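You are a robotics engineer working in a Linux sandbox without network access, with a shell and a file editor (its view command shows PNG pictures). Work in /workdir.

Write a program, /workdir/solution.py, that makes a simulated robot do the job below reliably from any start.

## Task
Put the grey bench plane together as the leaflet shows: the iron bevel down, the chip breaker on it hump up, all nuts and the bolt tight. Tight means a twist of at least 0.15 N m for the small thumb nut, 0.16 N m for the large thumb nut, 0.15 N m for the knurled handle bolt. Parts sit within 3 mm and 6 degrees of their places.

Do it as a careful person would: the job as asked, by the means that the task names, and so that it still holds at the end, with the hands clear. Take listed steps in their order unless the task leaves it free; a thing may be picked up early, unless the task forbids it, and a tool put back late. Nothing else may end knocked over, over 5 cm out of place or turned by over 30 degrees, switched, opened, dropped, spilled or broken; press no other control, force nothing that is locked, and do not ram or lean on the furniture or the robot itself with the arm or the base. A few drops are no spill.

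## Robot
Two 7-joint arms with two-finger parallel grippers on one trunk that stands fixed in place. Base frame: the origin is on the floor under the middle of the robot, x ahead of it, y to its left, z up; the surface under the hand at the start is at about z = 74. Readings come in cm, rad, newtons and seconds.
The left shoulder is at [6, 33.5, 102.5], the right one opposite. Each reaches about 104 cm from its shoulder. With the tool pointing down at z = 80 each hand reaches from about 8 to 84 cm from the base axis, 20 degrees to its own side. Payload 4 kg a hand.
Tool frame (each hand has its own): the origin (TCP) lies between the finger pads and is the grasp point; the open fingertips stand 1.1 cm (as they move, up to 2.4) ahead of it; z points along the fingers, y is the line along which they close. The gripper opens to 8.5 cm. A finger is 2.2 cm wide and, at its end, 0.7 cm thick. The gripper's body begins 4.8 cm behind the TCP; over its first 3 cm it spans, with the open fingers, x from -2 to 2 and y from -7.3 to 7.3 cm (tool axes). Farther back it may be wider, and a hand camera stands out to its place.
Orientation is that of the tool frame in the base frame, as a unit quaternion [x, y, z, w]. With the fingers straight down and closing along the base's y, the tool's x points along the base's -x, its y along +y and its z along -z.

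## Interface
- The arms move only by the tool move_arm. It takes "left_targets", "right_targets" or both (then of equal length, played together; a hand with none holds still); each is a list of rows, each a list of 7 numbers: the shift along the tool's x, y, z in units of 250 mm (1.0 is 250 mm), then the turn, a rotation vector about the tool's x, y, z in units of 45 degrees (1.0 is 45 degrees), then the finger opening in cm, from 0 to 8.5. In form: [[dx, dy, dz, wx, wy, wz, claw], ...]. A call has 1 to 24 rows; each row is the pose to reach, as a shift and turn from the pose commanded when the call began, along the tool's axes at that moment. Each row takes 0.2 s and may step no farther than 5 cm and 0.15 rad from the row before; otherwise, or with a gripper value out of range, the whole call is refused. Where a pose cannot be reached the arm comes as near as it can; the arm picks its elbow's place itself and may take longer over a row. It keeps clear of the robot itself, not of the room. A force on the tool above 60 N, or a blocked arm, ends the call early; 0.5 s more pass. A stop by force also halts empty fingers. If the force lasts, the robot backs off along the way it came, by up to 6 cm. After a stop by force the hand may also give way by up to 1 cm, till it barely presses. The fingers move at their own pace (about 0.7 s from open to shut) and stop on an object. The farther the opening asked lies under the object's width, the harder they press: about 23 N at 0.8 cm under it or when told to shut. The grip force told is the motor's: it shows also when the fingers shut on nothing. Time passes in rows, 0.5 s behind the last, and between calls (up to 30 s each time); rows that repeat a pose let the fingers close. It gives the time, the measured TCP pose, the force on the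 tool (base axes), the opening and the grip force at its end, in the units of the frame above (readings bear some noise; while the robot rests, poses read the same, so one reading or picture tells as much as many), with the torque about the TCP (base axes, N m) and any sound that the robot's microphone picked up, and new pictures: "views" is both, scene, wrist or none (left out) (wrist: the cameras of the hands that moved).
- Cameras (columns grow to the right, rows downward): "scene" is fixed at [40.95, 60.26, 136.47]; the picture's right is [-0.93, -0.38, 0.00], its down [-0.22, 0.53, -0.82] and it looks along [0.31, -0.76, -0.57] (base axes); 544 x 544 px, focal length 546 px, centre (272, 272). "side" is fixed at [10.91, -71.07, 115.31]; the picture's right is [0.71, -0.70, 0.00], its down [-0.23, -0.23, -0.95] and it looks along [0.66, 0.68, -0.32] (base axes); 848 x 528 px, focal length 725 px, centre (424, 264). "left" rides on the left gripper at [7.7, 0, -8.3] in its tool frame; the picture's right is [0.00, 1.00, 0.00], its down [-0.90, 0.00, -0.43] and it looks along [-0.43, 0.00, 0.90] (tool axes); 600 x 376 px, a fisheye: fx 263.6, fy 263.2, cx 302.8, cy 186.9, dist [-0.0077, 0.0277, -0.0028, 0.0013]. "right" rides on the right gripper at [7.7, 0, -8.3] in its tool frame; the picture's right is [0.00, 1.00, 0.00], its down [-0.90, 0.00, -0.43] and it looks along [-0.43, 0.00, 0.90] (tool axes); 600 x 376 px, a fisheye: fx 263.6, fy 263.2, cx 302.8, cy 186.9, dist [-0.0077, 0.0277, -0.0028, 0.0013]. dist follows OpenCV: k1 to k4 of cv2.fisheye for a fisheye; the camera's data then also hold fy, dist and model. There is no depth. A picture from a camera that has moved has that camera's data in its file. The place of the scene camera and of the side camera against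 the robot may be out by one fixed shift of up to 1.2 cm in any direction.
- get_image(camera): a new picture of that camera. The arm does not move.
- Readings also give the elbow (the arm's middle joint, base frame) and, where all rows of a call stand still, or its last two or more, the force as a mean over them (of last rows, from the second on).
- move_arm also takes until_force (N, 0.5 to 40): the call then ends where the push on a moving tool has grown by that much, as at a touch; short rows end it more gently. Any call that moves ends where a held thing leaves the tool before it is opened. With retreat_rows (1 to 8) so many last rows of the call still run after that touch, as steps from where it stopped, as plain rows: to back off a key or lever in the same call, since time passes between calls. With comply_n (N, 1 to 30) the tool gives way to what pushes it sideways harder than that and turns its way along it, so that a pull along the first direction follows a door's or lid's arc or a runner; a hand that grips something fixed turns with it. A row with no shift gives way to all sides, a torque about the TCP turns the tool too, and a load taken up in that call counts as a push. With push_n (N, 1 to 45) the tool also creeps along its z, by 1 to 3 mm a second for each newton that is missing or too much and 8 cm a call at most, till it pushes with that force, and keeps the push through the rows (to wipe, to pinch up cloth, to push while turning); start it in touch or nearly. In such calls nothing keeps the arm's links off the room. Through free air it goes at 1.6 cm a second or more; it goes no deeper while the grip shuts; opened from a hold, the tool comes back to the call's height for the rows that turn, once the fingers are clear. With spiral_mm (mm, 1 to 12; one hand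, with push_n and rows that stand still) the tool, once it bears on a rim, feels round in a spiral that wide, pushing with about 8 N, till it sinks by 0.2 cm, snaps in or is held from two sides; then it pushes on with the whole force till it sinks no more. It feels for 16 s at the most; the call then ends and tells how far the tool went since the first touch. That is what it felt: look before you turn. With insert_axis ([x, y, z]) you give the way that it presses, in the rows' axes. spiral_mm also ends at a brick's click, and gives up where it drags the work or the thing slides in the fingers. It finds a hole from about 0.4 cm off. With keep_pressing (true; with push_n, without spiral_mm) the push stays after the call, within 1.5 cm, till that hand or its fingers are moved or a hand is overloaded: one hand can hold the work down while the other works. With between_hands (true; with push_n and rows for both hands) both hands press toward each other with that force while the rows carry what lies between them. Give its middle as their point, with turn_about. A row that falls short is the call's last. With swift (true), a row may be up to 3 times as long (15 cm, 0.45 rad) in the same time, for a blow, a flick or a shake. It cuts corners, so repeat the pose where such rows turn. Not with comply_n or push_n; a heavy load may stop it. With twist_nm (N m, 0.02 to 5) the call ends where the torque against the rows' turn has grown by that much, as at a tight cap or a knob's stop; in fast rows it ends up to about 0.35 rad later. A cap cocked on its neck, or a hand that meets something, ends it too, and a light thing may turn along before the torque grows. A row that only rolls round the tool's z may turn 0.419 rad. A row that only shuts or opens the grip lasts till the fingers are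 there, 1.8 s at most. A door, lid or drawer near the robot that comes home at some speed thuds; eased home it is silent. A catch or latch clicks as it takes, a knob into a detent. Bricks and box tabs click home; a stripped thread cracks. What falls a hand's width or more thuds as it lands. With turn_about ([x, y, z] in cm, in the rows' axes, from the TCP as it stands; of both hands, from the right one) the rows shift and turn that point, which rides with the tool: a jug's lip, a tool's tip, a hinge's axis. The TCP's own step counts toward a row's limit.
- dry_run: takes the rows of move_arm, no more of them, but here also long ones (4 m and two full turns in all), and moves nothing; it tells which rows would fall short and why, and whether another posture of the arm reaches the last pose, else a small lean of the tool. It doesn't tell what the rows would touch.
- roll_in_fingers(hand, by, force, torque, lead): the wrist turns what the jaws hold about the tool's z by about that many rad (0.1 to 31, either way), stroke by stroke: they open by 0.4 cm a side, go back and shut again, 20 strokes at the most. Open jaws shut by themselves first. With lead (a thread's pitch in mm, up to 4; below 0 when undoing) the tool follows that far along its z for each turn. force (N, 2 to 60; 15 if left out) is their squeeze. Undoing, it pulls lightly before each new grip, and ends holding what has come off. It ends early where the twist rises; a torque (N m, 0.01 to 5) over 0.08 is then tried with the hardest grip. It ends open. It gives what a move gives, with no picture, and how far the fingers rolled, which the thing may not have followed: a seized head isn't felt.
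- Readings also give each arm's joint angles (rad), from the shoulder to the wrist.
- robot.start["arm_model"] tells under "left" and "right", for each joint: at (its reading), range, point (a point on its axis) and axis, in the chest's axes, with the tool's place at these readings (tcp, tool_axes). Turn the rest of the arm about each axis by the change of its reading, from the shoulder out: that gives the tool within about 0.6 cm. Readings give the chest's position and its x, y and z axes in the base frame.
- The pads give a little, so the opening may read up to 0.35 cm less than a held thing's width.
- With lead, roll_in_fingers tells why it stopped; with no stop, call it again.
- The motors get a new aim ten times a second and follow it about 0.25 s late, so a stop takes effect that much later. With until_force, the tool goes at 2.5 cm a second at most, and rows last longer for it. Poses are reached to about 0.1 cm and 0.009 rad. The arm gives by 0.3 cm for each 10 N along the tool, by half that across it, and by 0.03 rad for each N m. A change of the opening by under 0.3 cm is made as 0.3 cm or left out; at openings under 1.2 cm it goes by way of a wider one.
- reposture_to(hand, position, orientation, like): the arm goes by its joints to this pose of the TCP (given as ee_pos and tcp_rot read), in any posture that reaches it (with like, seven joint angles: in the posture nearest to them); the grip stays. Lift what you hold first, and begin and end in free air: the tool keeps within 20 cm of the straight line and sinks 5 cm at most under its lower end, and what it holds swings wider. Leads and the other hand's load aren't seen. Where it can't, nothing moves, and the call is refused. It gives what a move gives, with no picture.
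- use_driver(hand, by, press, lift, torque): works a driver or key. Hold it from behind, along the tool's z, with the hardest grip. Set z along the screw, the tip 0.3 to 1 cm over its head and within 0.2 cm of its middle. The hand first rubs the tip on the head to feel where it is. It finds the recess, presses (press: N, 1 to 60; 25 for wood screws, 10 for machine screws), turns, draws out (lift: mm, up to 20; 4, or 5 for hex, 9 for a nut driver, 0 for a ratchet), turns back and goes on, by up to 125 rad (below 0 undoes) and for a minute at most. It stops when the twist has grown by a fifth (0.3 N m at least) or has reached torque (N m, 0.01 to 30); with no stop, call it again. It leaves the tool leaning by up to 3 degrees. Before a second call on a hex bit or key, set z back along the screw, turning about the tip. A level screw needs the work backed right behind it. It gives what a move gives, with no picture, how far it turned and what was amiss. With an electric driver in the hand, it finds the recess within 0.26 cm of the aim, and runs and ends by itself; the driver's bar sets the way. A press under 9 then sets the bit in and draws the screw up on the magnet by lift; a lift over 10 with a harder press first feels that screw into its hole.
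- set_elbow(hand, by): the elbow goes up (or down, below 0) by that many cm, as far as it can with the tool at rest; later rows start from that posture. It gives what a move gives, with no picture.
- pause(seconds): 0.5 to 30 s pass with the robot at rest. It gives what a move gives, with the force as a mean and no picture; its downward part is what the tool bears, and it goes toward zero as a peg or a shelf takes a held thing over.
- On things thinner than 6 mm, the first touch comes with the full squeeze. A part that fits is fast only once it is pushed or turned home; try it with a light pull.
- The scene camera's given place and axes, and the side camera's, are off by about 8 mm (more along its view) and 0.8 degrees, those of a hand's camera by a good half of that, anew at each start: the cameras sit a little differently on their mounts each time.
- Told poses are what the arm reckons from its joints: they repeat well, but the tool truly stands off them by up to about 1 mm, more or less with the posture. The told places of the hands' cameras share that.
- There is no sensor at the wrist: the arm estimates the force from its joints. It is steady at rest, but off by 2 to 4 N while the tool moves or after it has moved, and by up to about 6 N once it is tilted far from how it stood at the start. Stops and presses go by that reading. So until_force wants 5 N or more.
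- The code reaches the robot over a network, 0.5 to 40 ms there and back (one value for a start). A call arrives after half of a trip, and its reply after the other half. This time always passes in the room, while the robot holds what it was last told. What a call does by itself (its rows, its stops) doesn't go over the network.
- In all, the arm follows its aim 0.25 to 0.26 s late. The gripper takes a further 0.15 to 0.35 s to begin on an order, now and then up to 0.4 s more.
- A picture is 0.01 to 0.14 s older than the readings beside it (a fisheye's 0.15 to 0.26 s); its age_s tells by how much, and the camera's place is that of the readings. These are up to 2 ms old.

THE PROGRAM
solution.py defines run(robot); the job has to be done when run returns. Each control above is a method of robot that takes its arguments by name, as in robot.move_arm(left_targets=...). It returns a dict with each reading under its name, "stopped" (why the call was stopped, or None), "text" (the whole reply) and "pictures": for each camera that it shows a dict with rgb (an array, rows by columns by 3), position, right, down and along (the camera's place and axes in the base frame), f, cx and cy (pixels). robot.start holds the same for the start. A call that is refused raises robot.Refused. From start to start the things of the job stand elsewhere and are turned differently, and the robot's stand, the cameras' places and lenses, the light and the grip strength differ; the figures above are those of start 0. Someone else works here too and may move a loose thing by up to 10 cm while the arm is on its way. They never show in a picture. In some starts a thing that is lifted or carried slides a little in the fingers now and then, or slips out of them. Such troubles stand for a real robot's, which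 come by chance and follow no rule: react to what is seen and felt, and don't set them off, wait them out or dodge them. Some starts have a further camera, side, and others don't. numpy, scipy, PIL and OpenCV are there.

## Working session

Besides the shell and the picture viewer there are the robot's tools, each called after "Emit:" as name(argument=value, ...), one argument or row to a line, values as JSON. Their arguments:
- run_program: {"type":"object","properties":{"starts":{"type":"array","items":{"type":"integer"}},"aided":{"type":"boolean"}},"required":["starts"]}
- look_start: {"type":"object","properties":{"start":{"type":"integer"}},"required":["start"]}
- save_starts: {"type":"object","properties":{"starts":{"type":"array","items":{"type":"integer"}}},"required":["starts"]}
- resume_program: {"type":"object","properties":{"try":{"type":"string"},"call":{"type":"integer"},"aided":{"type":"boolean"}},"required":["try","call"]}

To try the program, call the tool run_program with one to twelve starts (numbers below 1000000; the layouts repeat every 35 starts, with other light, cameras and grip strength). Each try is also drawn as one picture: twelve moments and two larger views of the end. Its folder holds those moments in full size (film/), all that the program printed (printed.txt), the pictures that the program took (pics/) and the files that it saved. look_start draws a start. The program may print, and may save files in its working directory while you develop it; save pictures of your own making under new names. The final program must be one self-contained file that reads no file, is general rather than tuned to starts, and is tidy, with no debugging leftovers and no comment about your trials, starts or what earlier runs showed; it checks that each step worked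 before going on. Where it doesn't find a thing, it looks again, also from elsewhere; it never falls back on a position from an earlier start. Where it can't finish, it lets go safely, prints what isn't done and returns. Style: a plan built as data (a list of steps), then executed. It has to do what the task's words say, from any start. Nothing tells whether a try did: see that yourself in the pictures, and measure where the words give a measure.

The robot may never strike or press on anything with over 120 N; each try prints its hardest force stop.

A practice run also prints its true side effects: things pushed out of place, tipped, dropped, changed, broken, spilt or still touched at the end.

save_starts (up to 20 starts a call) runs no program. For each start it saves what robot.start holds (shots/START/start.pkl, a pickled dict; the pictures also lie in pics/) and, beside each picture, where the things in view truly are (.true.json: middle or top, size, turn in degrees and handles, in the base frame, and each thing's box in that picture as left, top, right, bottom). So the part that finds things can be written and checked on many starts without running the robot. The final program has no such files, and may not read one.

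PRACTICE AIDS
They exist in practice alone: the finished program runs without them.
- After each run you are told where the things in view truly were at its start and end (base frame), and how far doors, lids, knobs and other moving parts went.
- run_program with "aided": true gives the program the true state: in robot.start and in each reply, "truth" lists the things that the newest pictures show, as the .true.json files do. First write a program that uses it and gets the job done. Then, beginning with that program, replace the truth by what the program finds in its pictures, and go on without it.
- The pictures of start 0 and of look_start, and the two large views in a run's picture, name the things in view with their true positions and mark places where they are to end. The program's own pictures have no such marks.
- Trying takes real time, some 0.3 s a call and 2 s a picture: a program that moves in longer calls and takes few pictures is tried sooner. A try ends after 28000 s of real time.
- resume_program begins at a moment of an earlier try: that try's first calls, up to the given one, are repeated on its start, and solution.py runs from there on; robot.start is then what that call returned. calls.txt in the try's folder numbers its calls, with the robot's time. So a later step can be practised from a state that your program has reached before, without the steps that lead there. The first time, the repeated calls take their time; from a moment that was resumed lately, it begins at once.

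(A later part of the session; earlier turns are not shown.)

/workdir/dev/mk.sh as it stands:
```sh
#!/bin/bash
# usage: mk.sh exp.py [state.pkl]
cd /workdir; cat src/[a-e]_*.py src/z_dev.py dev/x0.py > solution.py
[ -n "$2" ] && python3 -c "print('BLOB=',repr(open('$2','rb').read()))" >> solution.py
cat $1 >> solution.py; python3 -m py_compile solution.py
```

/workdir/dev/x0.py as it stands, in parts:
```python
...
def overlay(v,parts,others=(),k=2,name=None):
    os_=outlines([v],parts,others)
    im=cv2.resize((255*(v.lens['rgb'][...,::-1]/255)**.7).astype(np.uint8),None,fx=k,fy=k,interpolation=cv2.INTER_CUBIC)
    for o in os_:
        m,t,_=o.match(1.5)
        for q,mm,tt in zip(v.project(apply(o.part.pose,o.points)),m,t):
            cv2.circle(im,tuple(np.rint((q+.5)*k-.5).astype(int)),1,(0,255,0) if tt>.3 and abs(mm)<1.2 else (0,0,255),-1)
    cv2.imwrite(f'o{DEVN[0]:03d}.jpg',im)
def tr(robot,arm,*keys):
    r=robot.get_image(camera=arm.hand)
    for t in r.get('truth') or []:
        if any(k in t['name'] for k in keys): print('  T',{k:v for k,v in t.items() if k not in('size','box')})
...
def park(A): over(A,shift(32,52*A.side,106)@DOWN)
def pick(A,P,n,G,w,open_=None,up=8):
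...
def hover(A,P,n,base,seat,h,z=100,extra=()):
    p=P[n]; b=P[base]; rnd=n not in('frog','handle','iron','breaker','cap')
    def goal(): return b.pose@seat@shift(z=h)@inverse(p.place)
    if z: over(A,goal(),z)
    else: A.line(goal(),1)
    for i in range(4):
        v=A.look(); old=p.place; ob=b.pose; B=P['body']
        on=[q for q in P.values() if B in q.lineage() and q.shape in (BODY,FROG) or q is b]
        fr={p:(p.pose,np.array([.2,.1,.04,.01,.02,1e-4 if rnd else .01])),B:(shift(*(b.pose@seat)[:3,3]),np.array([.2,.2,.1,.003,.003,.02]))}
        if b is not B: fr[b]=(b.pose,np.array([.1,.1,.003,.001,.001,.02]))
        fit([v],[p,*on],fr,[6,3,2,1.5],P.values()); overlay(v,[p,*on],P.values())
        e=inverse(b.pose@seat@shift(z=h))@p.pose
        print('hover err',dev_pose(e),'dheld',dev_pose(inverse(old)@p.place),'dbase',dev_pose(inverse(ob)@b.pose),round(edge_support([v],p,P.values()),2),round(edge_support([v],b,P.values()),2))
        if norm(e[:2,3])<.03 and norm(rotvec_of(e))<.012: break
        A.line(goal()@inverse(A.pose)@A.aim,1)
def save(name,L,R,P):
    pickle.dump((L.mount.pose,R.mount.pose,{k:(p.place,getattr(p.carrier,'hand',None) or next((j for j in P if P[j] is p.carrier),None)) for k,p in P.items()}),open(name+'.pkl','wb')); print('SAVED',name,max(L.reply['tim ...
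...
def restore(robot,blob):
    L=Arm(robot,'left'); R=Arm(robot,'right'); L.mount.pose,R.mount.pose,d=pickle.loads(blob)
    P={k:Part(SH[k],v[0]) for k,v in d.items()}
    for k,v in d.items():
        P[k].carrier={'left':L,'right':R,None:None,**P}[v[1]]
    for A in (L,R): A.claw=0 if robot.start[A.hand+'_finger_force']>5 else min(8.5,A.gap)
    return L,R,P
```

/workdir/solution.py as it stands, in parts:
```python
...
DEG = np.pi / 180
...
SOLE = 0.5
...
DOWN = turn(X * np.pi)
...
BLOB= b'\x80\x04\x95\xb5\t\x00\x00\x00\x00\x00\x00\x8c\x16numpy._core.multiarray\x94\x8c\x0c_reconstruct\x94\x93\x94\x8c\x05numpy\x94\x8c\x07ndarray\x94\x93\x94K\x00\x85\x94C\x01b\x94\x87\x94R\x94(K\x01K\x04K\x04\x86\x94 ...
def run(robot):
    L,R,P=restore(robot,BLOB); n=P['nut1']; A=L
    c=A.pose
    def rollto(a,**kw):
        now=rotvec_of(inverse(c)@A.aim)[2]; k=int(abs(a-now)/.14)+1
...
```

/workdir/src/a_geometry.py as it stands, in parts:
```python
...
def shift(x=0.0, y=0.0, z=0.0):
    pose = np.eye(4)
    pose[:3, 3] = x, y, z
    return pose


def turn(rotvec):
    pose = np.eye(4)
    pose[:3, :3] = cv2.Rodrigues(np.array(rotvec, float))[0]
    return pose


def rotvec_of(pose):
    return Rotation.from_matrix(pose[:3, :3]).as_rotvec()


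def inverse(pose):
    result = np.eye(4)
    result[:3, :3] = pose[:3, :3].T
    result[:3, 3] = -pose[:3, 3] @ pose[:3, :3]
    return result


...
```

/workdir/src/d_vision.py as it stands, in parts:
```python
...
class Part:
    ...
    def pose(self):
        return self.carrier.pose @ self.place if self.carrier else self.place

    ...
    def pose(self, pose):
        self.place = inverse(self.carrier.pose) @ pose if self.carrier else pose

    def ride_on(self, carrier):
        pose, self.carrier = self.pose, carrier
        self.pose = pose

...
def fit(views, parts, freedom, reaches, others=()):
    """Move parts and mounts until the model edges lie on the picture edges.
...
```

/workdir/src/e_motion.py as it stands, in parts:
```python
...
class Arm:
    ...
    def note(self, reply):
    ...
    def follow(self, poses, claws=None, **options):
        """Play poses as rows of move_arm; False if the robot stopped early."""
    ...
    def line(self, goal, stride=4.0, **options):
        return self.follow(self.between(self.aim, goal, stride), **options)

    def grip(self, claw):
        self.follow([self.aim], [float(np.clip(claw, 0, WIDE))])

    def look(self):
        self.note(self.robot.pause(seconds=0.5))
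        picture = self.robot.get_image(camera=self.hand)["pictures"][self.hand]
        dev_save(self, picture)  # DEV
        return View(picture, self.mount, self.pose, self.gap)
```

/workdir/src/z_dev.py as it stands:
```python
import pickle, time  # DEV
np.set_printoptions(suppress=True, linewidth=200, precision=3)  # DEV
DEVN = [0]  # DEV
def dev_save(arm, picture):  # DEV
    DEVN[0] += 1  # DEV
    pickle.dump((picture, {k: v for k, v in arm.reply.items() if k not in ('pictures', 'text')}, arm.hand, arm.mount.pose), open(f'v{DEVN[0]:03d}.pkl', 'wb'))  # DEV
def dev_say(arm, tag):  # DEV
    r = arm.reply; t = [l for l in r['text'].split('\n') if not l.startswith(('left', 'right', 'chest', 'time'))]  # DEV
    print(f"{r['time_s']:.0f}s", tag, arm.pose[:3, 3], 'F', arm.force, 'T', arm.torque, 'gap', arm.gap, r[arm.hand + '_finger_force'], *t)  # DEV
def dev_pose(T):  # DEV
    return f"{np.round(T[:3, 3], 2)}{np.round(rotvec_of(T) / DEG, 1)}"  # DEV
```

Emit:
resume_program(
  try="009_start11",
  call=101,
  aided=true,
)

```text
start 11: the program ran to its end; ended at 196 s after 54 calls; force stops 0; side effects: np nut frog is still touched; picture: runs/010_start11/film.png
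truly, at the start (base frame, cm): grey plane body middle [55.5, 11.9, 77.6], turned -91.0 degrees; plane frog middle [44.5, -11.8, 75.2], turned -90.0 degrees; plane handle middle [62.4, -6.6, 79.7], turned 3.0 degrees; new plane iron middle [64.0, 40.2, 75.7], turned -90.0 degrees; blued chip breaker middle [55.0, 40.1, 75.9], turned -90.0 degrees; brass lever cap middle [45.7, 38.2, 76.0], turned -96.0 degrees; steel knob ring middle [65.3, 3.5, 74.4], turned 109.0 degrees; plane knob middle [60.1, -29.1, 76.6], turned 110.0 degrees; small thumb nut middle [64.7, 13.7, 74.9], turned 32.0 degrees; knurled handle bolt middle [66.0, -18.5, 81.2], turned -90.0 degrees; large thumb nut middle [65.8, 23.8, 74.7], turned 136.0 degrees; small thumb nut middle [46.2, 22.7, 74.9], turned -104.0 degrees; narrow chip breaker middle [56.0, -39.0, 75.6], turned -90.0 degrees; wide chip breaker middle [47.0, -39.0, 75.6], turned -90.0 degrees; medium chip breaker middle [65.0, -39.0, 75.6], turned -90.0 degrees; plane leaflet middle [86.1, 27.2, 87.3], turned -105.0 degrees
truly, at the end (base frame, cm): grey plane body middle [55.5, 11.9, 77.6], turned -90.0 degrees; plane frog middle [55.6, 12.9, 75.7], turned -91.0 degrees; plane handle middle [62.4, -6.6, 79.7], turned 3.0 degrees; new plane iron middle [64.0, 40.2, 75.7], turned -90.0 degrees; blued chip breaker middle [55.0, 40.1, 75.9], turned -90.0 degrees; brass lever cap middle [45.7, 38.2, 76.0], turned -96.0 degrees; steel knob ring middle [65.3, 3.5, 74.4], turned 109.0 degrees; plane knob middle [60.1, -29.1, 76.6], turned 110.0 degrees; small thumb nut middle [55.5, 8.3, 76.8], turned -10.0 degrees; knurled handle bolt middle [66.0, -18.5, 81.2], turned -90.0 degrees; large thumb nut middle [65.8, 23.8, 74.7],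 turned 136.0 degrees; small thumb nut middle [46.2, 22.7, 74.9], turned -104.0 degrees; plane leaflet middle [86.1, 27.2, 87.3], turned -105.0 degrees; wide chip breaker middle [47.0, -39.0, 75.6], turned -90.0 degrees; narrow chip breaker middle [56.0, -39.0, 75.6], turned -90.0 degrees
all thumb nut', 'centre': [46.2, 22.7, 74.9], 'yaw': -104.0, 'tilt': 0, 'foot_top_z': [74.0, 75.8]}
136s s1 [55.47  8.4  78.69] F [-0.4  0.3  7.4] T [0.13 0.4  0.08] gap 2.08 36.9
142s s2 [55.45  8.36 78.33] F [-1.4  1.7  6.1] T [-0.12  0.18  0.19] gap 2.04 36.7
148s s3 [55.46  8.37 78.1 ] F [-2.7  3.   6.9] T [-0.34 -0.09  0.19] gap 2.04 36.9
153s   regrip [55.43  8.36 77.84] F [2.2 0.3 0.6] T [-0.21  0.29  0.1 ] gap 2.08 37.0
  T {'name': 'small thumb nut', 'centre': [55.5, 8.3, 76.8], 'yaw': 169.0, 'tilt': 0, 'foot_top_z': [75.9, 77.7]}
  T {'name': 'small thumb nut', 'centre': [46.2, 22.7, 74.9], 'yaw': -104.0, 'tilt': 0, 'foot_top_z': [74.0, 75.8]}
154s s4 [55.45  8.36 77.82] F [-1.6  0.7  7.5] T [-0.09  0.04  0.04] gap 2.08 36.7
160s s5 [55.45  8.35 77.73] F [ 0.7 -0.3  0.2] T [0.03 0.11 0.21] gap 2.04 35.9 stopped in row 4 (left hand): the torque grew by the amount asked; the commanded pose is now the measured one
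164s s6 [55.45  8.34 77.74] F [ 1.1 -0.5  0.5] T [0.01 0.13 0.06] gap 2.04 37.2 stopped in row 4 (left hand): the torque grew by the amount asked; the commanded pose is now the measured one
168s   regrip [55.48  8.31 77.73] F [-0.6 -1.1  0.2] T [0.   0.15 0.12] gap 2.04 36.5
  T {'name': 'small thumb nut', 'centre': [55.5, 8.3, 76.8], 'yaw': 102.0, 'tilt': 0, 'foot_top_z': [75.9, 77.7]}
  T {'name': 'small thumb nut', 'centre': [46.2, 22.7, 74.9], 'yaw': -104.0, 'tilt': 0, 'foot_top_z': [74.0, 75.8]}
170s s7 [55.48  8.3  77.71] F [-0.9  1.4  4.5] T [-0.21  0.15  0.05] gap 2.04 36.2
175s s8 [55.49  8.27 77.71] F [0.7 0.2 2.3] T [-0.14 -0.08  0.18] gap 1.99 37.0 stopped in row 3 (left hand): the torque grew by the amount asked; the commanded pose is now the measured one
181s s9 [55.47  8.27 77.73] F [-3.7  0.2  6.4] T [ 0.17 -0.17 -0.08] gap 2.04 36.5
185s   regrip [55.52  8.24 77.69] F [1.4 0.5 5.9] T [-0.13  0.26  0.09] gap 2.08 36.6
  T {'name': 'small thumb nut', 'centre': [55.5, 8.3, 76.8], 'yaw': 15.0, 'tilt': 0, 'foot_top_z': [75.9, 77.7]}
  T {'name': 'small thumb nut', 'centre': [46.2, 22.7, 74.9], 'yaw': -104.0, 'tilt': 0, 'foot_top_z': [74.0, 75.8]}
186s s10 [55.5   8.23 77.69] F [ 0.4 -0.9  2. ] T [-0.07  0.06  0.09] gap 2.08 36.9 stopped in row 3 (left hand): the torque grew by the amount asked; the commanded pose is now the measured one
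191s s11 [55.5   8.22 77.71] F [ 1.7  0.5 -0.6] T [-0.12  0.12  0.1 ] gap 2.04 36.9 stopped in row 3 (left hand): the torque grew by the amount asked; the commanded pose is now the measured one
```

```bash
cd /workdir/runs/010_start11; head -4 printed.txt; ls . pics film| head -50
```

```text
130s s0 [55.46  8.38 78.95] F [-0.3  1.7  5.8] T [-0.25  0.36  0.14] gap 2.08 36.8
134s   regrip [55.42  8.4  78.71] F [0.5 0.7 0.4] T [-0.24  0.13  0.26] gap 2.08 36.9
  T {'name': 'small thumb nut', 'centre': [55.5, 8.3, 76.9], 'yaw': -77.0, 'tilt': 0, 'foot_top_z': [76.0, 77.8]}
  T {'name': 'small thumb nut', 'centre': [46.2, 22.7, 74.9], 'yaw': -104.0, 'tilt': 0, 'foot_top_z': [74.0, 75.8]}
.:
calls.txt
film
film.png
pics
printed.txt
solution.py
v001.pkl

film:
00_0s.png
01_21s.png
02_32s.png
03_48s.png
04_65s.png
05_81s.png
06_93s.png
07_111s.png
08_130s.png
09_154s.png
10_173s.png
11_196s.png

pics:
129_left.json
129_left.png
144_left.json
144_left.png
159_left.json
159_left.png
174_left.json
174_left.png
185_left.json
185_left.png
```

View /workdir/runs/010_start11/film.png

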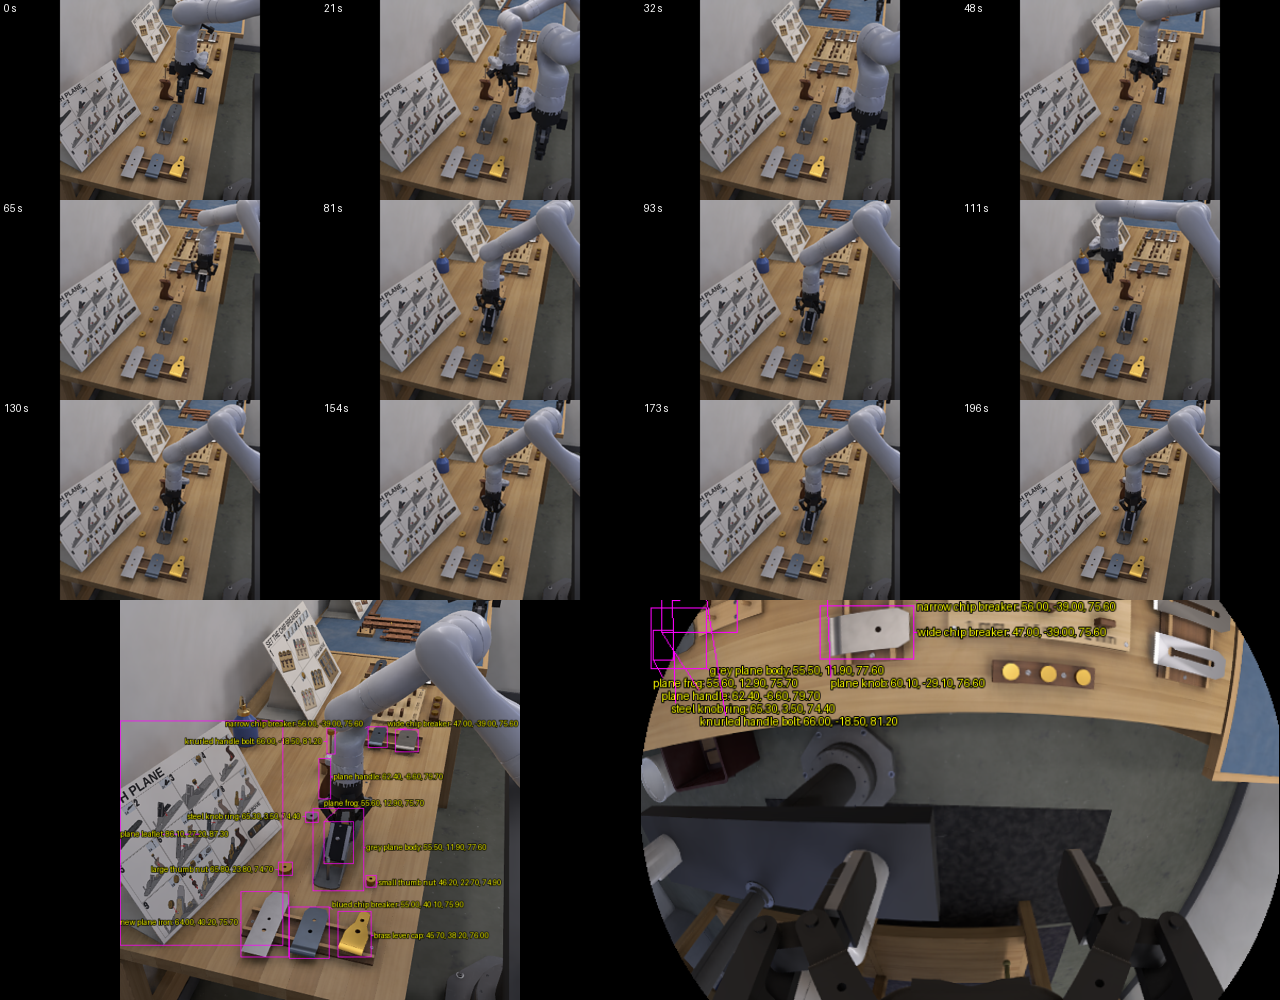

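```bash
cd /workdir; cat > /tmp/e.py <<'EOF'
def run(robot):
    L,R,P=restore(robot,BLOB); n=P['nut1']; A=L; B=P['body']
    c=A.pose; n.ride_on(B); a=.35
    def r(t,z): return c@shift(z=z)@turn(Z*t)
    A.follow([r(a,0)]); A.grip(2.7)
    try: A.follow([r(0,.01),r(a,.02)]); print('tiny shift ok')
    except robot.Refused as e: print(e)
    z=-.25; A.follow([r(a,z)]); tot=a
    for i in range(27):
        ps=[];cl=[]
        for k in range(3):
            ps+=[r(a,z)]; cl+=[2.7]
            if k==0: z=(2.0-n.place[2,3])-.25; ps+=[r(a,z)]; cl+=[2.7]
            ps+=[r(0,z),r(-a,z),r(-a,z),r(0,z),r(a,z)]; cl+=[2.7,2.7,1.7,1.7,1.7]
        A.follow(ps,cl); tot+=6*a; n.place=shift(z=-6*a/6.28*.1)@n.place; n.place[2,3]=max(n.place[2,3],1.22)
        dev_say(A,f'{tot/6.28:.1f}')
        if i%4==3:
            A.grip(2.7); A.follow([r(0,z)]); v=A.look()
            fit([v],[n,B],{n:(n.pose,np.array([.01,.01,.3,1e-4,1e-4,1e-4])),B:(shift(*n.pose[:3,3]),np.array([.2,.2,.1,.003,.003,.02]))},[6,3,2,1.5],P.values()); overlay(v,[n,B],P.values())
            print('   nut',dev_pose(n.place),dev_pose(B.pose)); A.follow([r(a,z)])
    A.grip(2.7); A.follow([r(0,z),r(-a,z)]); A.grip(0); dev_say(A,'pre')
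    save('s2',L,R,P)
    for tw in (.2,.3,.5):
        A.follow([r(t,z) for t in np.linspace(-a,a,15)],twist_nm=tw); dev_say(A,f'tw{tw} {rotvec_of(inverse(c)@A.pose)}')
        A.grip(2.7); dev_say(A,'open'); A.line(r(-a,z)); A.grip(0);dev_say(A,'pre')
    tr(robot,A,'small','body')
EOF
dev/mk.sh /tmp/e.py runs/009_start11/s1.pkl
```

```text
(no output)
```

Emit:
resume_program(
  try="009_start11",
  call=101,
  aided=true,
)

```text
start 11: the program ran to its end; ended at 415 s after 77 calls; force stops 0; side effects: np nut frog is still touched; picture: runs/011_start11/film.png
truly, at the start (base frame, cm): grey plane body middle [55.5, 11.9, 77.6], turned -91.0 degrees; plane frog middle [44.5, -11.8, 75.2], turned -90.0 degrees; plane handle middle [62.4, -6.6, 79.7], turned 3.0 degrees; new plane iron middle [64.0, 40.2, 75.7], turned -90.0 degrees; blued chip breaker middle [55.0, 40.1, 75.9], turned -90.0 degrees; brass lever cap middle [45.7, 38.2, 76.0], turned -96.0 degrees; steel knob ring middle [65.3, 3.5, 74.4], turned 109.0 degrees; plane knob middle [60.1, -29.1, 76.6], turned 110.0 degrees; small thumb nut middle [64.7, 13.7, 74.9], turned 32.0 degrees; knurled handle bolt middle [66.0, -18.5, 81.2], turned -90.0 degrees; large thumb nut middle [65.8, 23.8, 74.7], turned 136.0 degrees; small thumb nut middle [46.2, 22.7, 74.9], turned -104.0 degrees; narrow chip breaker middle [56.0, -39.0, 75.6], turned -90.0 degrees; wide chip breaker middle [47.0, -39.0, 75.6], turned -90.0 degrees; medium chip breaker middle [65.0, -39.0, 75.6], turned -90.0 degrees; plane leaflet middle [86.1, 27.2, 87.3], turned -105.0 degrees
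truly, at the end (base frame, cm): grey plane body middle [55.5, 11.9, 77.6], turned -91.0 degrees; plane frog middle [55.6, 12.8, 75.7], turned -91.0 degrees; plane handle middle [62.4, -6.6, 79.7], turned 3.0 degrees; new plane iron middle [64.0, 40.2, 75.7], turned -90.0 degrees; blued chip breaker middle [55.0, 40.1, 75.9], turned -90.0 degrees; brass lever cap middle [45.7, 38.2, 76.0], turned -96.0 degrees; steel knob ring middle [65.3, 3.5, 74.4], turned 109.0 degrees; plane knob middle [60.1, -29.1, 76.6], turned 110.0 degrees; small thumb nut middle [55.4, 8.3, 76.2], turned 150.0 degrees; knurled handle bolt middle [66.0, -18.5, 81.2], turned -90.0 degrees; large thumb nut middle [65.8, 23.8, 74.7], turned 136.0 degrees; small thumb nut middle [46.2, 22.7, 74.9], turned -104.0 degrees; plane leaflet middle [86.1, 27.2, 87.3], turned -105.0 degrees; wide chip breaker middle [47.0, -39.0, 75.6], turned -90.0 degrees; narrow chip breaker middle [56.0, -39.0, 75.6], turned -90.0 degrees
.3  1.8] T [-0.19  0.32  0.06] gap 2.08 15.2
302s 6.1 [55.44  8.39 78.68] F [ 0.4 -0.6  1.2] T [-0.08  0.01  0.03] gap 2.08 14.1
311s 6.4 [55.45  8.4  78.6 ] F [0.4 0.8 1. ] T [-0.25  0.04  0.02] gap 2.08 15.6
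320s 6.7 [55.45  8.4  78.6 ] F [1.5 0.  2.2] T [0.07 0.32 0.12] gap 2.08 13.3
   nut [3.63 0.02 1.43][ 0.1  0.1 -0.1] [55.46 11.96 73.99][ -0.   -0.1 -90.5]
332s 7.1 [55.44  8.42 78.72] F [0.9 0.5 0.5] T [-0.25 -0.02  0.12] gap 2.08 15.6
340s 7.4 [55.41  8.36 78.69] F [0.7 0.4 3.1] T [-0.11  0.33 -0.02] gap 2.08 14.2
349s 7.7 [55.46  8.4  78.66] F [ 0.9 -0.1  1.2] T [-0.02  0.15  0.28] gap 2.08 14.1
358s 8.1 [55.45  8.39 78.61] F [ 0.1 -1.5  0.8] T [0.06 0.15 0.15] gap 2.08 15.8
   nut [3.63 0.02 1.4 ][ 0.1  0.1 -0.1] [55.45 11.94 74.01][ -0.   -0.2 -90.6]
371s 8.4 [55.43  8.38 78.68] F [ 2.2 -0.3  1.2] T [-0.19  0.3   0.09] gap 2.08 14.5
379s 8.8 [55.42  8.36 78.65] F [1.  0.2 0.6] T [0.07 0.37 0.12] gap 2.08 14.2
388s 9.1 [55.43  8.37 78.63] F [1.1 1.1 2.2] T [-0.23  0.41 -0.05] gap 2.08 14.5
391s pre [55.4   8.33 78.65] F [-0.6  0.   0.9] T [-0.14  0.19  0.15] gap 2.04 36.9
SAVED s2 391.4
396s tw0.2 [-0.001 -0.     0.294] [55.42  8.34 78.65] F [-1.1  1.1  2.2] T [-0.43 -0.17  0.05] gap 2.04 36.7 stopped in row 15 (left hand): the torque grew by the amount asked; the commanded pose is now the measured one
397s open [55.43  8.34 78.65] F [-1.4  1.5  2.1] T [-0.4  -0.15  0.1 ] gap 2.75 0.0
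400s pre [55.41  8.32 78.58] F [ 0.2 -0.1 -0.4] T [0.   0.28 0.19] gap 2.04 36.9
402s tw0.3 [-0.004  0.002 -0.24 ] [55.42  8.31 78.57] F [ 0.7 -1.4  1.4] T [-0.05  0.3   0.16] gap 2.04 36.6 stopped in row 4 (left hand): the torque grew by the amount asked; the commanded pose is now the measured one
403s open [55.43  8.31 78.58] F [ 1.1 -1.   1.3] T [0.04 0.3  0.15] gap 2.75 0.0
405s pre [55.37  8.38 78.56] F [-0.6 -0.2  0.8] T [-0.02  0.25 -0.08] gap 2.04 37.1
410s tw0.5 [-0.001 -0.     0.334] [55.42  8.4  78.54] F [ 1.1 -1.   0.6] T [0.24 0.39 0.34] gap 2.08 36.8
412s open [55.43  8.41 78.55] F [ 1.7 -0.8  0.1] T [0.06 0.26 0.07] gap 2.75 0.1
414s pre [55.39  8.39 78.59] F [-0.3  0.5  1.3] T [-0.25  0.09 -0.09] gap 2.04 37.1
  T {'name': 'grey plane body', 'centre': [55.5, 11.9, 77.6], 'yaw': -91.0, 'tilt': 0, 'foot_top_z': [74.0, 81.2]}
  T {'name': 'small thumb nut', 'centre': [55.4, 8.3, 76.2], 'yaw': 150.0, 'tilt': 0, 'foot_top_z': [75.3, 77.1]}
  T {'name': 'small thumb nut', 'centre': [46.2, 22.7, 74.9], 'yaw': -104.0, 'tilt': 0, 'foot_top_z': [74.0, 75.8]}
```

```bash
cd /workdir; cat runs/011*/printed.txt | head -38
```

```text
tiny shift ok
141s 0.4 [55.45  8.38 79.25] F [ 0.5 -1.1  0.1] T [0.01 0.02 0.12] gap 2.08 14.4
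149s 0.7 [55.47  8.39 79.19] F [0.2 0.3 1.2] T [-0.31  0.09  0.01] gap 2.08 14.2
158s 1.1 [55.48  8.39 79.17] F [ 1.3 -0.3  1.3] T [0.03 0.14 0.11] gap 2.08 14.3
166s 1.4 [55.45  8.4  79.1 ] F [ 0.5 -1.5  0. ] T [-0.04  0.07  0.09] gap 2.08 13.8
   nut [3.63 0.03 1.93][ 0.1  0.1 -0.1] [55.44 11.93 74.01][ -0.1  -0.1 -90.2]
179s 1.7 [55.45  8.37 79.13] F [1.1 0.  0.3] T [-0.17  0.17  0.03] gap 2.08 13.9
187s 2.1 [55.46  8.4  79.11] F [1.3 0.3 0.3] T [-0.15  0.23 -0.01] gap 2.08 14.2
196s 2.4 [55.48  8.42 79.08] F [-1.   0.5  1.2] T [-0.24 -0.06 -0.11] gap 2.08 13.7
205s 2.7 [55.5   8.43 79.07] F [ 2.7 -1.7  0.4] T [0.2  0.2  0.07] gap 2.04 13.4
   nut [3.63 0.02 1.75][ 0.1  0.1 -0.1] [55.46 11.91 74.  ][ -0.1  -0.1 -90.3]
217s 3.1 [55.47  8.36 78.95] F [1.7 1.2 0.5] T [-0.26  0.09  0.03] gap 2.04 10.5
226s 3.4 [55.46  8.36 78.95] F [0.8 0.4 0.3] T [-0.18  0.13  0.14] gap 2.04 10.8
234s 3.7 [55.48  8.38 78.91] F [ 0.7 -1.4 -0.1] T [0.09 0.14 0.1 ] gap 2.04 10.7
243s 4.1 [55.48  8.36 78.89] F [0.4 0.  2.7] T [-0.26  0.22  0.07] gap 2.08 14.4
   nut [3.63 0.02 1.6 ][ 0.1  0.1 -0.1] [55.46 11.92 74.01][ -0.1  -0.1 -90.3]
256s 4.4 [55.48  8.38 78.79] F [ 1.1 -1.1 -0.7] T [-0.1  -0.02 -0.06] gap 2.08 14.4
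264s 4.7 [55.46  8.35 78.81] F [1.1 0.4 0.4] T [-0.27  0.19  0.05] gap 2.08 13.9
273s 5.1 [55.47  8.39 78.78] F [ 0.1 -1.1  0.1] T [-0.09  0.11 -0.02] gap 2.08 13.4
282s 5.4 [55.44  8.33 78.74] F [ 0.6 -4.2 -0.1] T [-0.01  0.12  0.03] gap 2.08 14.1
   nut [3.63 0.02 1.44][ 0.1  0.1 -0.1] [55.44 11.89 74.  ][ -0.   -0.1 -90.4]
294s 5.7 [55.46  8.4  78.71] F [ 1.7 -0.3  1.8] T [-0.19  0.32  0.06] gap 2.08 15.2
302s 6.1 [55.44  8.39 78.68] F [ 0.4 -0.6  1.2] T [-0.08  0.01  0.03] gap 2.08 14.1
311s 6.4 [55.45  8.4  78.6 ] F [0.4 0.8 1. ] T [-0.25  0.04  0.02] gap 2.08 15.6
320s 6.7 [55.45  8.4  78.6 ] F [1.5 0.  2.2] T [0.07 0.32 0.12] gap 2.08 13.3
   nut [3.63 0.02 1.43][ 0.1  0.1 -0.1] [55.46 11.96 73.99][ -0.   -0.1 -90.5]
332s 7.1 [55.44  8.42 78.72] F [0.9 0.5 0.5] T [-0.25 -0.02  0.12] gap 2.08 15.6
340s 7.4 [55.41  8.36 78.69] F [0.7 0.4 3.1] T [-0.11  0.33 -0.02] gap 2.08 14.2
349s 7.7 [55.46  8.4  78.66] F [ 0.9 -0.1  1.2] T [-0.02  0.15  0.28] gap 2.08 14.1
358s 8.1 [55.45  8.39 78.61] F [ 0.1 -1.5  0.8] T [0.06 0.15 0.15] gap 2.08 15.8
   nut [3.63 0.02 1.4 ][ 0.1  0.1 -0.1] [55.45 11.94 74.01][ -0.   -0.2 -90.6]
371s 8.4 [55.43  8.38 78.68] F [ 2.2 -0.3  1.2] T [-0.19  0.3   0.09] gap 2.08 14.5
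379s 8.8 [55.42  8.36 78.65] F [1.  0.2 0.6] T [0.07 0.37 0.12] gap 2.08 14.2
388s 9.1 [55.43  8.37 78.63] F [1.1 1.1 2.2] T [-0.23  0.41 -0.05] gap 2.08 14.5
391s pre [55.4   8.33 78.65] F [-0.6  0.   0.9] T [-0.14  0.19  0.15] gap 2.04 36.9
SAVED s2 391.4
396s tw0.2 [-0.001 -0.     0.294] [55.42  8.34 78.65] F [-1.1  1.1  2.2] T [-0.43 -0.17  0.05] gap 2.04 36.7 stopped in row 15 (left hand): the torque grew by the amount asked; the commanded pose is now the measured one
397s open [55.43  8.34 78.65] F [-1.4  1.5  2.1] T [-0.4  -0.15  0.1 ] gap 2.75 0.0
```

```bash
cd /workdir; tail -18 runs/011*/calls.txt | tr '\n' ';'; cat > /tmp/e.py <<'EOF'
def run(robot):
    L,R,P=restore(robot,BLOB); n=P['nut1']; A=L; B=P['body']
    a=.35; c=A.pose@turn(Z*a)
    def r(t): return c@turn(Z*t)
    def yaws():
        T=robot.get_image(camera='left')['truth']; return [t['yaw'] for t in T if 'body' in t['name'] or 'small' in t['name']][:2]
    print(yaws(), A.reply['text'])
    for claw in (1.7,1.5,1.3,1.3,0,0,0,0,2.7,2.7,2.7):
        A.grip(claw); t0=A.torque; A.follow([r(t) for t in np.linspace(-a,a,6)[1:]]); t1=A.torque; g=A.reply['left_finger_force']; e1=rotvec_of(inverse(r(a))@A.pose)[2]
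        A.note(robot.pause(seconds=.5)); t2=A.torque
        A.grip(2.7); t3=A.torque; e2=rotvec_of(inverse(r(a))@A.pose)[2]
        print(claw,g,t0,t1,t2,t3,round(e1,4),round(e2,4),yaws()); A.follow([r(0),r(-a)])
    for tq in (.2,.3):
        A.note(robot.roll_in_fingers(hand='left',by=.6,force=15,torque=tq,lead=1.25)); dev_say(A,f'roll {rotvec_of(inverse(c)@A.pose)}'); print(yaws()); A.aim=A.pose; A.line(r(-a))
EOF
dev/mk.sh /tmp/e.py runs/011_start11/s2.pkl
```

```text
161 379.4 s move_arm;162 388.0 s move_arm;163 389.2 s move_arm;164 390.3 s move_arm;165 391.4 s move_arm;166 396.3 s move_arm;167 397.4 s move_arm;168 399.2 s move_arm;169 400.4 s move_arm;170 402.0 s move_arm;171 403.1 s move_arm;172 403.9 s move_arm;173 405.2 s move_arm;174 410.4 s move_arm;175 411.6 s move_arm;176 413.3 s move_arm;177 414.5 s move_arm;178 414.5 s get_image;
```

Emit:
resume_program(
  try="011_start11",
  call=164,
  aided=true,
)

```text
start 11: the program ran to its end; ended at 484 s after 73 calls; force stops 0; side effects: none; picture: runs/012_start11/film.png
truly, at the start (base frame, cm): grey plane body middle [55.5, 11.9, 77.6], turned -91.0 degrees; plane frog middle [44.5, -11.8, 75.2], turned -90.0 degrees; plane handle middle [62.4, -6.6, 79.7], turned 3.0 degrees; new plane iron middle [64.0, 40.2, 75.7], turned -90.0 degrees; blued chip breaker middle [55.0, 40.1, 75.9], turned -90.0 degrees; brass lever cap middle [45.7, 38.2, 76.0], turned -96.0 degrees; steel knob ring middle [65.3, 3.5, 74.4], turned 109.0 degrees; plane knob middle [60.1, -29.1, 76.6], turned 110.0 degrees; small thumb nut middle [64.7, 13.7, 74.9], turned 32.0 degrees; knurled handle bolt middle [66.0, -18.5, 81.2], turned -90.0 degrees; large thumb nut middle [65.8, 23.8, 74.7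], turned 136.0 degrees; small thumb nut middle [46.2, 22.7, 74.9], turned -104.0 degrees; narrow chip breaker middle [56.0, -39.0, 75.6], turned -90.0 degrees; wide chip breaker middle [47.0, -39.0, 75.6], turned -90.0 degrees; medium chip breaker middle [65.0, -39.0, 75.6], turned -90.0 degrees; plane leaflet middle [86.1, 27.2, 87.3], turned -105.0 degrees
truly, at the end (base frame, cm): grey plane body middle [55.5, 11.9, 77.6], turned -91.0 degrees; plane frog middle [55.6, 12.8, 75.7], turned -91.0 degrees; plane handle middle [62.4, -6.6, 79.7], turned 3.0 degrees; new plane iron middle [64.0, 40.2, 75.7], turned -90.0 degrees; blued chip breaker middle [55.0, 40.1, 75.9], turned -90.0 degrees; brass lever cap middle [45.7, 38.2, 76.0], turned -96.0 degrees; steel knob ring middle [65.3, 3.5, 74.4], turned 109.0 degrees; plane knob middle [60.1, -29.1, 76.6], turned 110.0 degrees; small thumb nut middle [55.4, 8.3, 76.2], turned 148.0 degrees; knurled handle bolt middle [66.0, -18.5, 81.2], turned -90.0 degrees; large thumb nut middle [65.8, 23.8, 74.7], turned 136.0 degrees; small thumb nut middle [46.2, 22.7, 74.9], turned -104.0 degrees; plane leaflet middle [86.1, 27.2, 87.3], turned -105.0 degrees; wide chip breaker middle [47.0, -39.0, 75.6], turned -90.0 degrees; narrow chip breaker middle [56.0, -39.0, 75.6], turned -90.0 degrees
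[-91.0, 156.0] time_s: 390.3
left_ee_pos: [55.45, 8.37, 78.65]
left_tcp_rot: [0.818, -0.575, 0.008, 0.002]
left_contact_force: [0.9, 0.3, 0.6]
left_ft_torque: [-0.21, 0.16, 0.21]
left_finger_gap: 2.73
left_finger_force: 0.0
left_joint angles: [0.433, 0.843, -0.042, 1.459, 0.031, 0.827, 0.745]
left_elbow: [34.71, 20.4, 130.49]
right_ee_pos: [32.06, -52.0, 105.96]
right_tcp_rot: [1.0, -0.001, 0.0, 0.001]
right_contact_force: [-0.6, 0.6, -0.9]
right_ft_torque: [-0.2, -0.08, -0.13]
right_finger_gap: 8.53
right_finger_force: 0.0
right_joint angles: [-0.443, 0.037, 0.197, 1.78, -0.005, 1.325, 0.639]
right_elbow: [7.3, -34.21, 144.51]
left joints allow a turn about the tool's z of: [2.967, -4.538]
chest position: [0.01, 0.0, 102.48]
chest axes: [[1.0, 0.0, 0.0], [0.0, 1.0, 0.0], [0.0, 0.0, 1.0]]
1.7 14.7 [-0.13  0.12  0.17] [ 0.02  0.05 -0.01] [ 0.03  0.09 -0.06] [-0.02  0.09  0.06] 0.0052 0.0052 [-91.0, 156.0]
1.5 22.3 [-0.14  0.07  0.1 ] [0.01 0.21 0.19] [-0.04  0.11  0.13] [-0.02  0.18  0.08] 0.0008 0.0008 [-91.0, 155.0]
1.3 29.9 [-0.03  0.35  0.14] [-0.01  0.25  0.22] [0.06 0.33 0.16] [0.01 0.21 0.09] -0.002 0.008 [-91.0, 153.0]
1.3 30.1 [0.08 0.23 0.  ] [-0.15  0.23  0.25] [-0.07  0.32  0.12] [-0.16  0.08  0.03] -0.002 0.0036 [-91.0, 153.0]
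0 36.3 [-0.44  0.05  0.14] [-0.13  0.14  0.37] [-0.15  0.13  0.21] [-0.13  0.32  0.05] -0.0064 0.008 [-91.0, 150.0]
0 36.8 [-0.13  0.01  0.12] [-0.1   0.03  0.33] [-0.19 -0.05  0.34] [-0.08 -0.02  0.12] -0.0037 0.008 [-91.0, 150.0]
0 37.2 [-0.23  0.55  0.14] [-0.01  0.17  0.33] [-0.06  0.15  0.16] [-0.22  0.26 -0.06] -0.0064 0.0008 [-91.0, 149.0]
0 36.8 [-0.16  0.34 -0.05] [-0.18  0.29  0.31] [-0.13  0.24  0.26] [-0.17  0.24  0.  ] 0.0008 0.0036 [-91.0, 149.0]
2.7 0.0 [-0.17 -0.04  0.05] [-0.09 -0.1   0.06] [-0.02 -0.05  0.07] [-0.02 -0.05  0.06] 0.0052 0.0052 [-91.0, 149.0]
2.7 0.1 [0.11 0.06 0.11] [0.01 0.16 0.11] [0.01 0.14 0.12] [0.   0.13 0.12] 0.0064 0.0064 [-91.0, 149.0]
2.7 0.1 [-0.09  0.46 -0.03] [0.05 0.39 0.  ] [0.02 0.34 0.01] [0.01 0.34 0.  ] 0.0064 0.008 [-91.0, 149.0]
468s roll [-0.003  0.    -0.256] [55.39  8.45 78.58] F [ 1.5 -0.3  1.2] T [-0.03  0.28 -0.01] gap 3.15 0.0 fingers rolled: 0.017 strokes: 2 stopped: the twist at the wrist rose to the torque asked for
[-91.0, 149.0]
482s roll [0.008 0.    0.234] [55.42  8.3  78.65] F [ 1.4 -1.1  1.3] T [0.09 0.21 0.04] gap 3.15 0.0 fingers rolled: 0.593 strokes: 2
[-91.0, 148.0]
```

```bash
cd /workdir; cat runs/012*/printed.txt | head -24
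```

```text
[-91.0, 156.0] time_s: 390.3
left_ee_pos: [55.45, 8.37, 78.65]
left_tcp_rot: [0.818, -0.575, 0.008, 0.002]
left_contact_force: [0.9, 0.3, 0.6]
left_ft_torque: [-0.21, 0.16, 0.21]
left_finger_gap: 2.73
left_finger_force: 0.0
left_joint angles: [0.433, 0.843, -0.042, 1.459, 0.031, 0.827, 0.745]
left_elbow: [34.71, 20.4, 130.49]
right_ee_pos: [32.06, -52.0, 105.96]
right_tcp_rot: [1.0, -0.001, 0.0, 0.001]
right_contact_force: [-0.6, 0.6, -0.9]
right_ft_torque: [-0.2, -0.08, -0.13]
right_finger_gap: 8.53
right_finger_force: 0.0
right_joint angles: [-0.443, 0.037, 0.197, 1.78, -0.005, 1.325, 0.639]
right_elbow: [7.3, -34.21, 144.51]
left joints allow a turn about the tool's z of: [2.967, -4.538]
chest position: [0.01, 0.0, 102.48]
chest axes: [[1.0, 0.0, 0.0], [0.0, 1.0, 0.0], [0.0, 0.0, 1.0]]
1.7 14.7 [-0.13  0.12  0.17] [ 0.02  0.05 -0.01] [ 0.03  0.09 -0.06] [-0.02  0.09  0.06] 0.0052 0.0052 [-91.0, 156.0]
1.5 22.3 [-0.14  0.07  0.1 ] [0.01 0.21 0.19] [-0.04  0.11  0.13] [-0.02  0.18  0.08] 0.0008 0.0008 [-91.0, 155.0]
1.3 29.9 [-0.03  0.35  0.14] [-0.01  0.25  0.22] [0.06 0.33 0.16] [0.01 0.21 0.09] -0.002 0.008 [-91.0, 153.0]
1.3 30.1 [0.08 0.23 0.  ] [-0.15  0.23  0.25] [-0.07  0.32  0.12] [-0.16  0.08  0.03] -0.002 0.0036 [-91.0, 153.0]
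```

```bash
cd /workdir
cat >> dev/x0.py <<'EOF'
def down(A,P,n,base,seat,open_,up=6,extra=.3):
    p=P[n]; S=P[base].pose@seat; h=(inverse(S)@p.pose)[2,3]
    A.line(shift(*-S[:3,2]*(h+extra))@A.aim,max(.2,(h+extra)/23),until_force=6); dev_say(A,n+' down'); print('   rest',dev_pose(inverse(S)@p.pose))
    if open_:
        p.ride_on(P[base]); A.grip(open_); A.line(A.aim@shift(z=-up)); p.place=seat; v=A.look(); overlay(v,[p,P[base]],P.values())
def screw(A,P,n,w,a,turns,keys):
    c=A.pose; k=int(2*a/.4)+1; z=0; tot=0; P[n].ride_on(P['body'])
    def r(t): return c@shift(z=z)@turn(Z*t)
    def arc(p,q): return [r(t) for t in np.linspace(p,q,int(abs(q-p)/.4)+2)[1:]]
    def T():
        return [(t['centre'],t['yaw']) for t in A.robot.get_image(camera=A.hand)['truth'] if any(k in t['name'] for k in keys)]
    A.follow(arc(0,a)); tot=a; A.grip(w+.7); print(T())
    for claw in [w-.4]*int(turns*6.28/2/a)+[w-.6,0,0]:
        z=min(tot/6.28*.125,.5); A.follow(arc(a,-a)); A.grip(claw); A.follow(arc(-a,a)); t1=A.torque; f=A.force; A.grip(w+.7); tot+=2*a
        print(f'{tot/6.28:.1f} {claw:.1f} tq {(A.torque-t1)@A.pose[:3,2]:.2f}',f-A.force,T(),A.stopped or '')
    A.follow(arc(a,0)); A.look(); A.line(A.aim@shift(z=-4))
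EOF
cat > /tmp/e.py <<'EOF'
def run(robot):
    L,R,P=restore(robot,BLOB); B=P['body']
    L.grip(0); L.line(L.aim@turn(Z*.35)); L.grip(2.8); L.line(shift(z=12)@L.aim); P['nut1'].place=shift(3.6,0,1.3)
    pick(L,P,'handle',shift(-.2,0,8.5)@DOWN@turn(Z*0),2.4,up=5)
    hover(L,P,'handle','body',shift(10.6,0,SOLE),1.5,105)
    down(L,P,'handle','body',shift(10.6,0,SOLE),4); tr(robot,L,'plane handle'); park(L)
    pick(R,P,'bolt',shift(z=12.2)@DOWN,2.18)
    P['bolt'].place=P['bolt'].place@turn(Z*-90*DEG)
    hover(R,P,'bolt','handle',shift(0,0,11.38),1,104)
    down(R,P,'bolt','handle',shift(0,0,11.38-12.1),None); tr(robot,R,'bolt')
    save('s3',L,R,P)
    screw(R,P,'bolt',2.18,1.5,6,['bolt'])
EOF
dev/mk.sh /tmp/e.py runs/011_start11/s2.pkl; sed -i 's/<.03 and/<.07 and/' dev/x0.py solution.py
```

```text
(no output)
```

Emit:
resume_program(
  try="011_start11",
  call=164,
  aided=true,
)

```text
start 11: the program ran to its end; ended at 600 s after 142 calls; force stops 0; side effects: none; picture: runs/013_start11/film.png
truly, at the start (base frame, cm): grey plane body middle [55.5, 11.9, 77.6], turned -91.0 degrees; plane frog middle [44.5, -11.8, 75.2], turned -90.0 degrees; plane handle middle [62.4, -6.6, 79.7], turned 3.0 degrees; new plane iron middle [64.0, 40.2, 75.7], turned -90.0 degrees; blued chip breaker middle [55.0, 40.1, 75.9], turned -90.0 degrees; brass lever cap middle [45.7, 38.2, 76.0], turned -96.0 degrees; steel knob ring middle [65.3, 3.5, 74.4], turned 109.0 degrees; plane knob middle [60.1, -29.1, 76.6], turned 110.0 degrees; small thumb nut middle [64.7, 13.7, 74.9], turned 32.0 degrees; knurled handle bolt middle [66.0, -18.5, 81.2], turned -90.0 degrees; large thumb nut middle [65.8, 23.8, 74.7], turned 136.0 degrees; small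 thumb nut middle [46.2, 22.7, 74.9], turned -104.0 degrees; narrow chip breaker middle [56.0, -39.0, 75.6], turned -90.0 degrees; wide chip breaker middle [47.0, -39.0, 75.6], turned -90.0 degrees; medium chip breaker middle [65.0, -39.0, 75.6], turned -90.0 degrees; plane leaflet middle [86.1, 27.2, 87.3], turned -105.0 degrees
truly, at the end (base frame, cm): grey plane body middle [55.5, 12.0, 77.6], turned -92.0 degrees; plane frog middle [55.6, 13.0, 75.7], turned -92.0 degrees; plane handle middle [55.2, 1.5, 80.2], turned -92.0 degrees; new plane iron middle [64.0, 40.2, 75.7], turned -90.0 degrees; blued chip breaker middle [55.0, 40.1, 75.9], turned -90.0 degrees; brass lever cap middle [45.7, 38.2, 76.0], turned -96.0 degrees; steel knob ring middle [65.3, 3.5, 74.4], turned 109.0 degrees; plane knob middle [60.1, -29.1, 76.6], turned 110.0 degrees; small thumb nut middle [55.4, 8.4, 76.2], turned 150.0 degrees; knurled handle bolt middle [55.2, 1.4, 80.7], turned -121.0 degrees; large thumb nut middle [65.8, 23.8, 74.7], turned 136.0 degrees; small thumb nut middle [46.2, 22.7, 74.9], turned -104.0 degrees; plane leaflet middle [86.1, 27.2, 87.3], turned -105.0 degrees; narrow chip breaker middle [56.0, -39.0, 75.6], turned -90.0 degrees; wide chip breaker middle [47.0, -39.0, 75.6], turned -90.0 degrees; medium chip breaker middle [65.0, -39.0, 75.6], turned -90.0 degrees
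2  0.01 -0.  ][ 0.1 -0.  -0.1] dbase [-0.04 -0.01 -0.02][ 0. -0.  0.] 0.6 0.88
hover err [-0.05 -0.04 -0.06][-0.2  0.1  0.2] dheld [-0.02  0.03 -0.  ][ 0.2 -0.1 -0. ] dbase [ 0.02  0.   -0.01][-0.  0. -0.] 0.6 0.89
426s handle down [55.28  1.72 85.48] F [2.7 1.7 5. ] T [0.01 0.08 0.13] gap 2.39 37.1
   rest [-0.14  0.09 -0.05][0.3 0.1 0.3]
  T {'name': 'plane handle', 'centre': [55.3, 1.4, 80.2], 'yaw': -91.0, 'tilt': 0, 'foot_top_z': [74.5, 85.9]}
bolt [ 65.99 -18.56  74.59][-0.  0. -0.] 0.6634968
bolt [ 65.97 -18.54  74.59][-0.  0.  0.] 0.7024649
449s at [ 65.97 -18.52  89.19] F [-0.3  0.5 -1.4] T [-0.1  -0.06 -0.05] gap 4.72 0.1
450s grip [ 65.92 -18.52  89.3 ] F [-0.3  0.7 -1.8] T [-0.15 -0.02  0.06] gap 2.21 36.9
452s lift [ 66.01 -18.48  97.23] F [-0.3  0.5 -2. ] T [-0.03 -0.16 -0.04] gap 2.21 37.6
hover err [ 0.09 -0.05  0.07][-0.1  0.1  0.1] dheld [0.03 0.01 0.  ][ 0.1 -0.   0. ] dbase [ 0.03  0.05 -0.08][ 0.  -0.1 -0.3] 0.76 0.73
hover err [-0.01  0.06  0.07][0.1 0.1 0. ] dheld [-0.01 -0.01  0.01][ 0.1 -0.  -0. ] dbase [-0.03 -0.05 -0.02][-0.  -0.   0.1] 0.77 0.7
466s bolt down [55.31  1.38 89.2 ] F [-0.7  1.3 -1.1] T [-0.27 -0.18 -0.04] gap 2.21 36.9 stopped in row 23 (right hand): the force on the tool changed by as much as was asked; the commanded pose now lies on the row's line, as far along as the tool got
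   rest [-0.02  0.07  0.79][0.1 0.1 0. ]
  T {'name': 'knurled handle bolt', 'centre': [55.3, 1.4, 81.1], 'yaw': -89.0, 'tilt': 0, 'foot_top_z': [74.5, 87.7]}
SAVED s3 465.6
[([55.3, 1.4, 81.1], -175.0)]
0.7 1.8 tq 0.06 [-1.  -4.8  0.1] [([55.2, 1.4, 81.0], 15.0)] 
1.2 1.8 tq 0.03 [-3.  -4.1 -0.1] [([55.2, 1.4, 81.0], -159.0)] 
1.7 1.8 tq -0.14 [-1.3 -3.2 -0.8] [([55.2, 1.4, 80.9], 28.0)] 
2.1 1.8 tq 0.05 [-2.6 -3.9 -1.3] [([55.2, 1.4, 80.9], -145.0)] 
2.6 1.8 tq 0.14 [ 0.8 -3.8  1.1] [([55.2, 1.4, 80.8], 46.0)] 
3.1 1.8 tq -0.04 [-2.5 -2.2 -0.7] [([55.2, 1.4, 80.8], -128.0)] 
3.6 1.8 tq 0.09 [ 0.2 -3.4  0.5] [([55.2, 1.4, 80.7], 59.0)] 
4.1 1.8 tq 0.23 [-0.1 -2.8 -0.3] [([55.1, 1.4, 80.7], -101.0)] 
4.5 1.8 tq 0.05 [-2.3 -1.  -0.5] [([55.1, 1.4, 80.7], -110.0)] 
5.0 1.8 tq 0.08 [-2.5 -4.1 -0.1] [([55.2, 1.4, 80.7], -111.0)] 
5.5 1.8 tq 0.01 [-2.6 -1.3  0.7] [([55.2, 1.4, 80.7], -112.0)] 
6.0 1.8 tq 0.13 [-1.7 -3.3  0.7] [([55.2, 1.4, 80.7], -113.0)] 
6.4 1.6 tq 0.07 [-1.3 -1.7 -0.1] [([55.2, 1.4, 80.7], -114.0)] 
6.9 0.0 tq 0.12 [-2.5  0.4  0.4] [([55.2, 1.4, 80.7], -120.0)] 
7.4 0.0 tq 0.24 [-1.8 -1.3  0.4] [([55.2, 1.4, 80.7], -121.0)]
```

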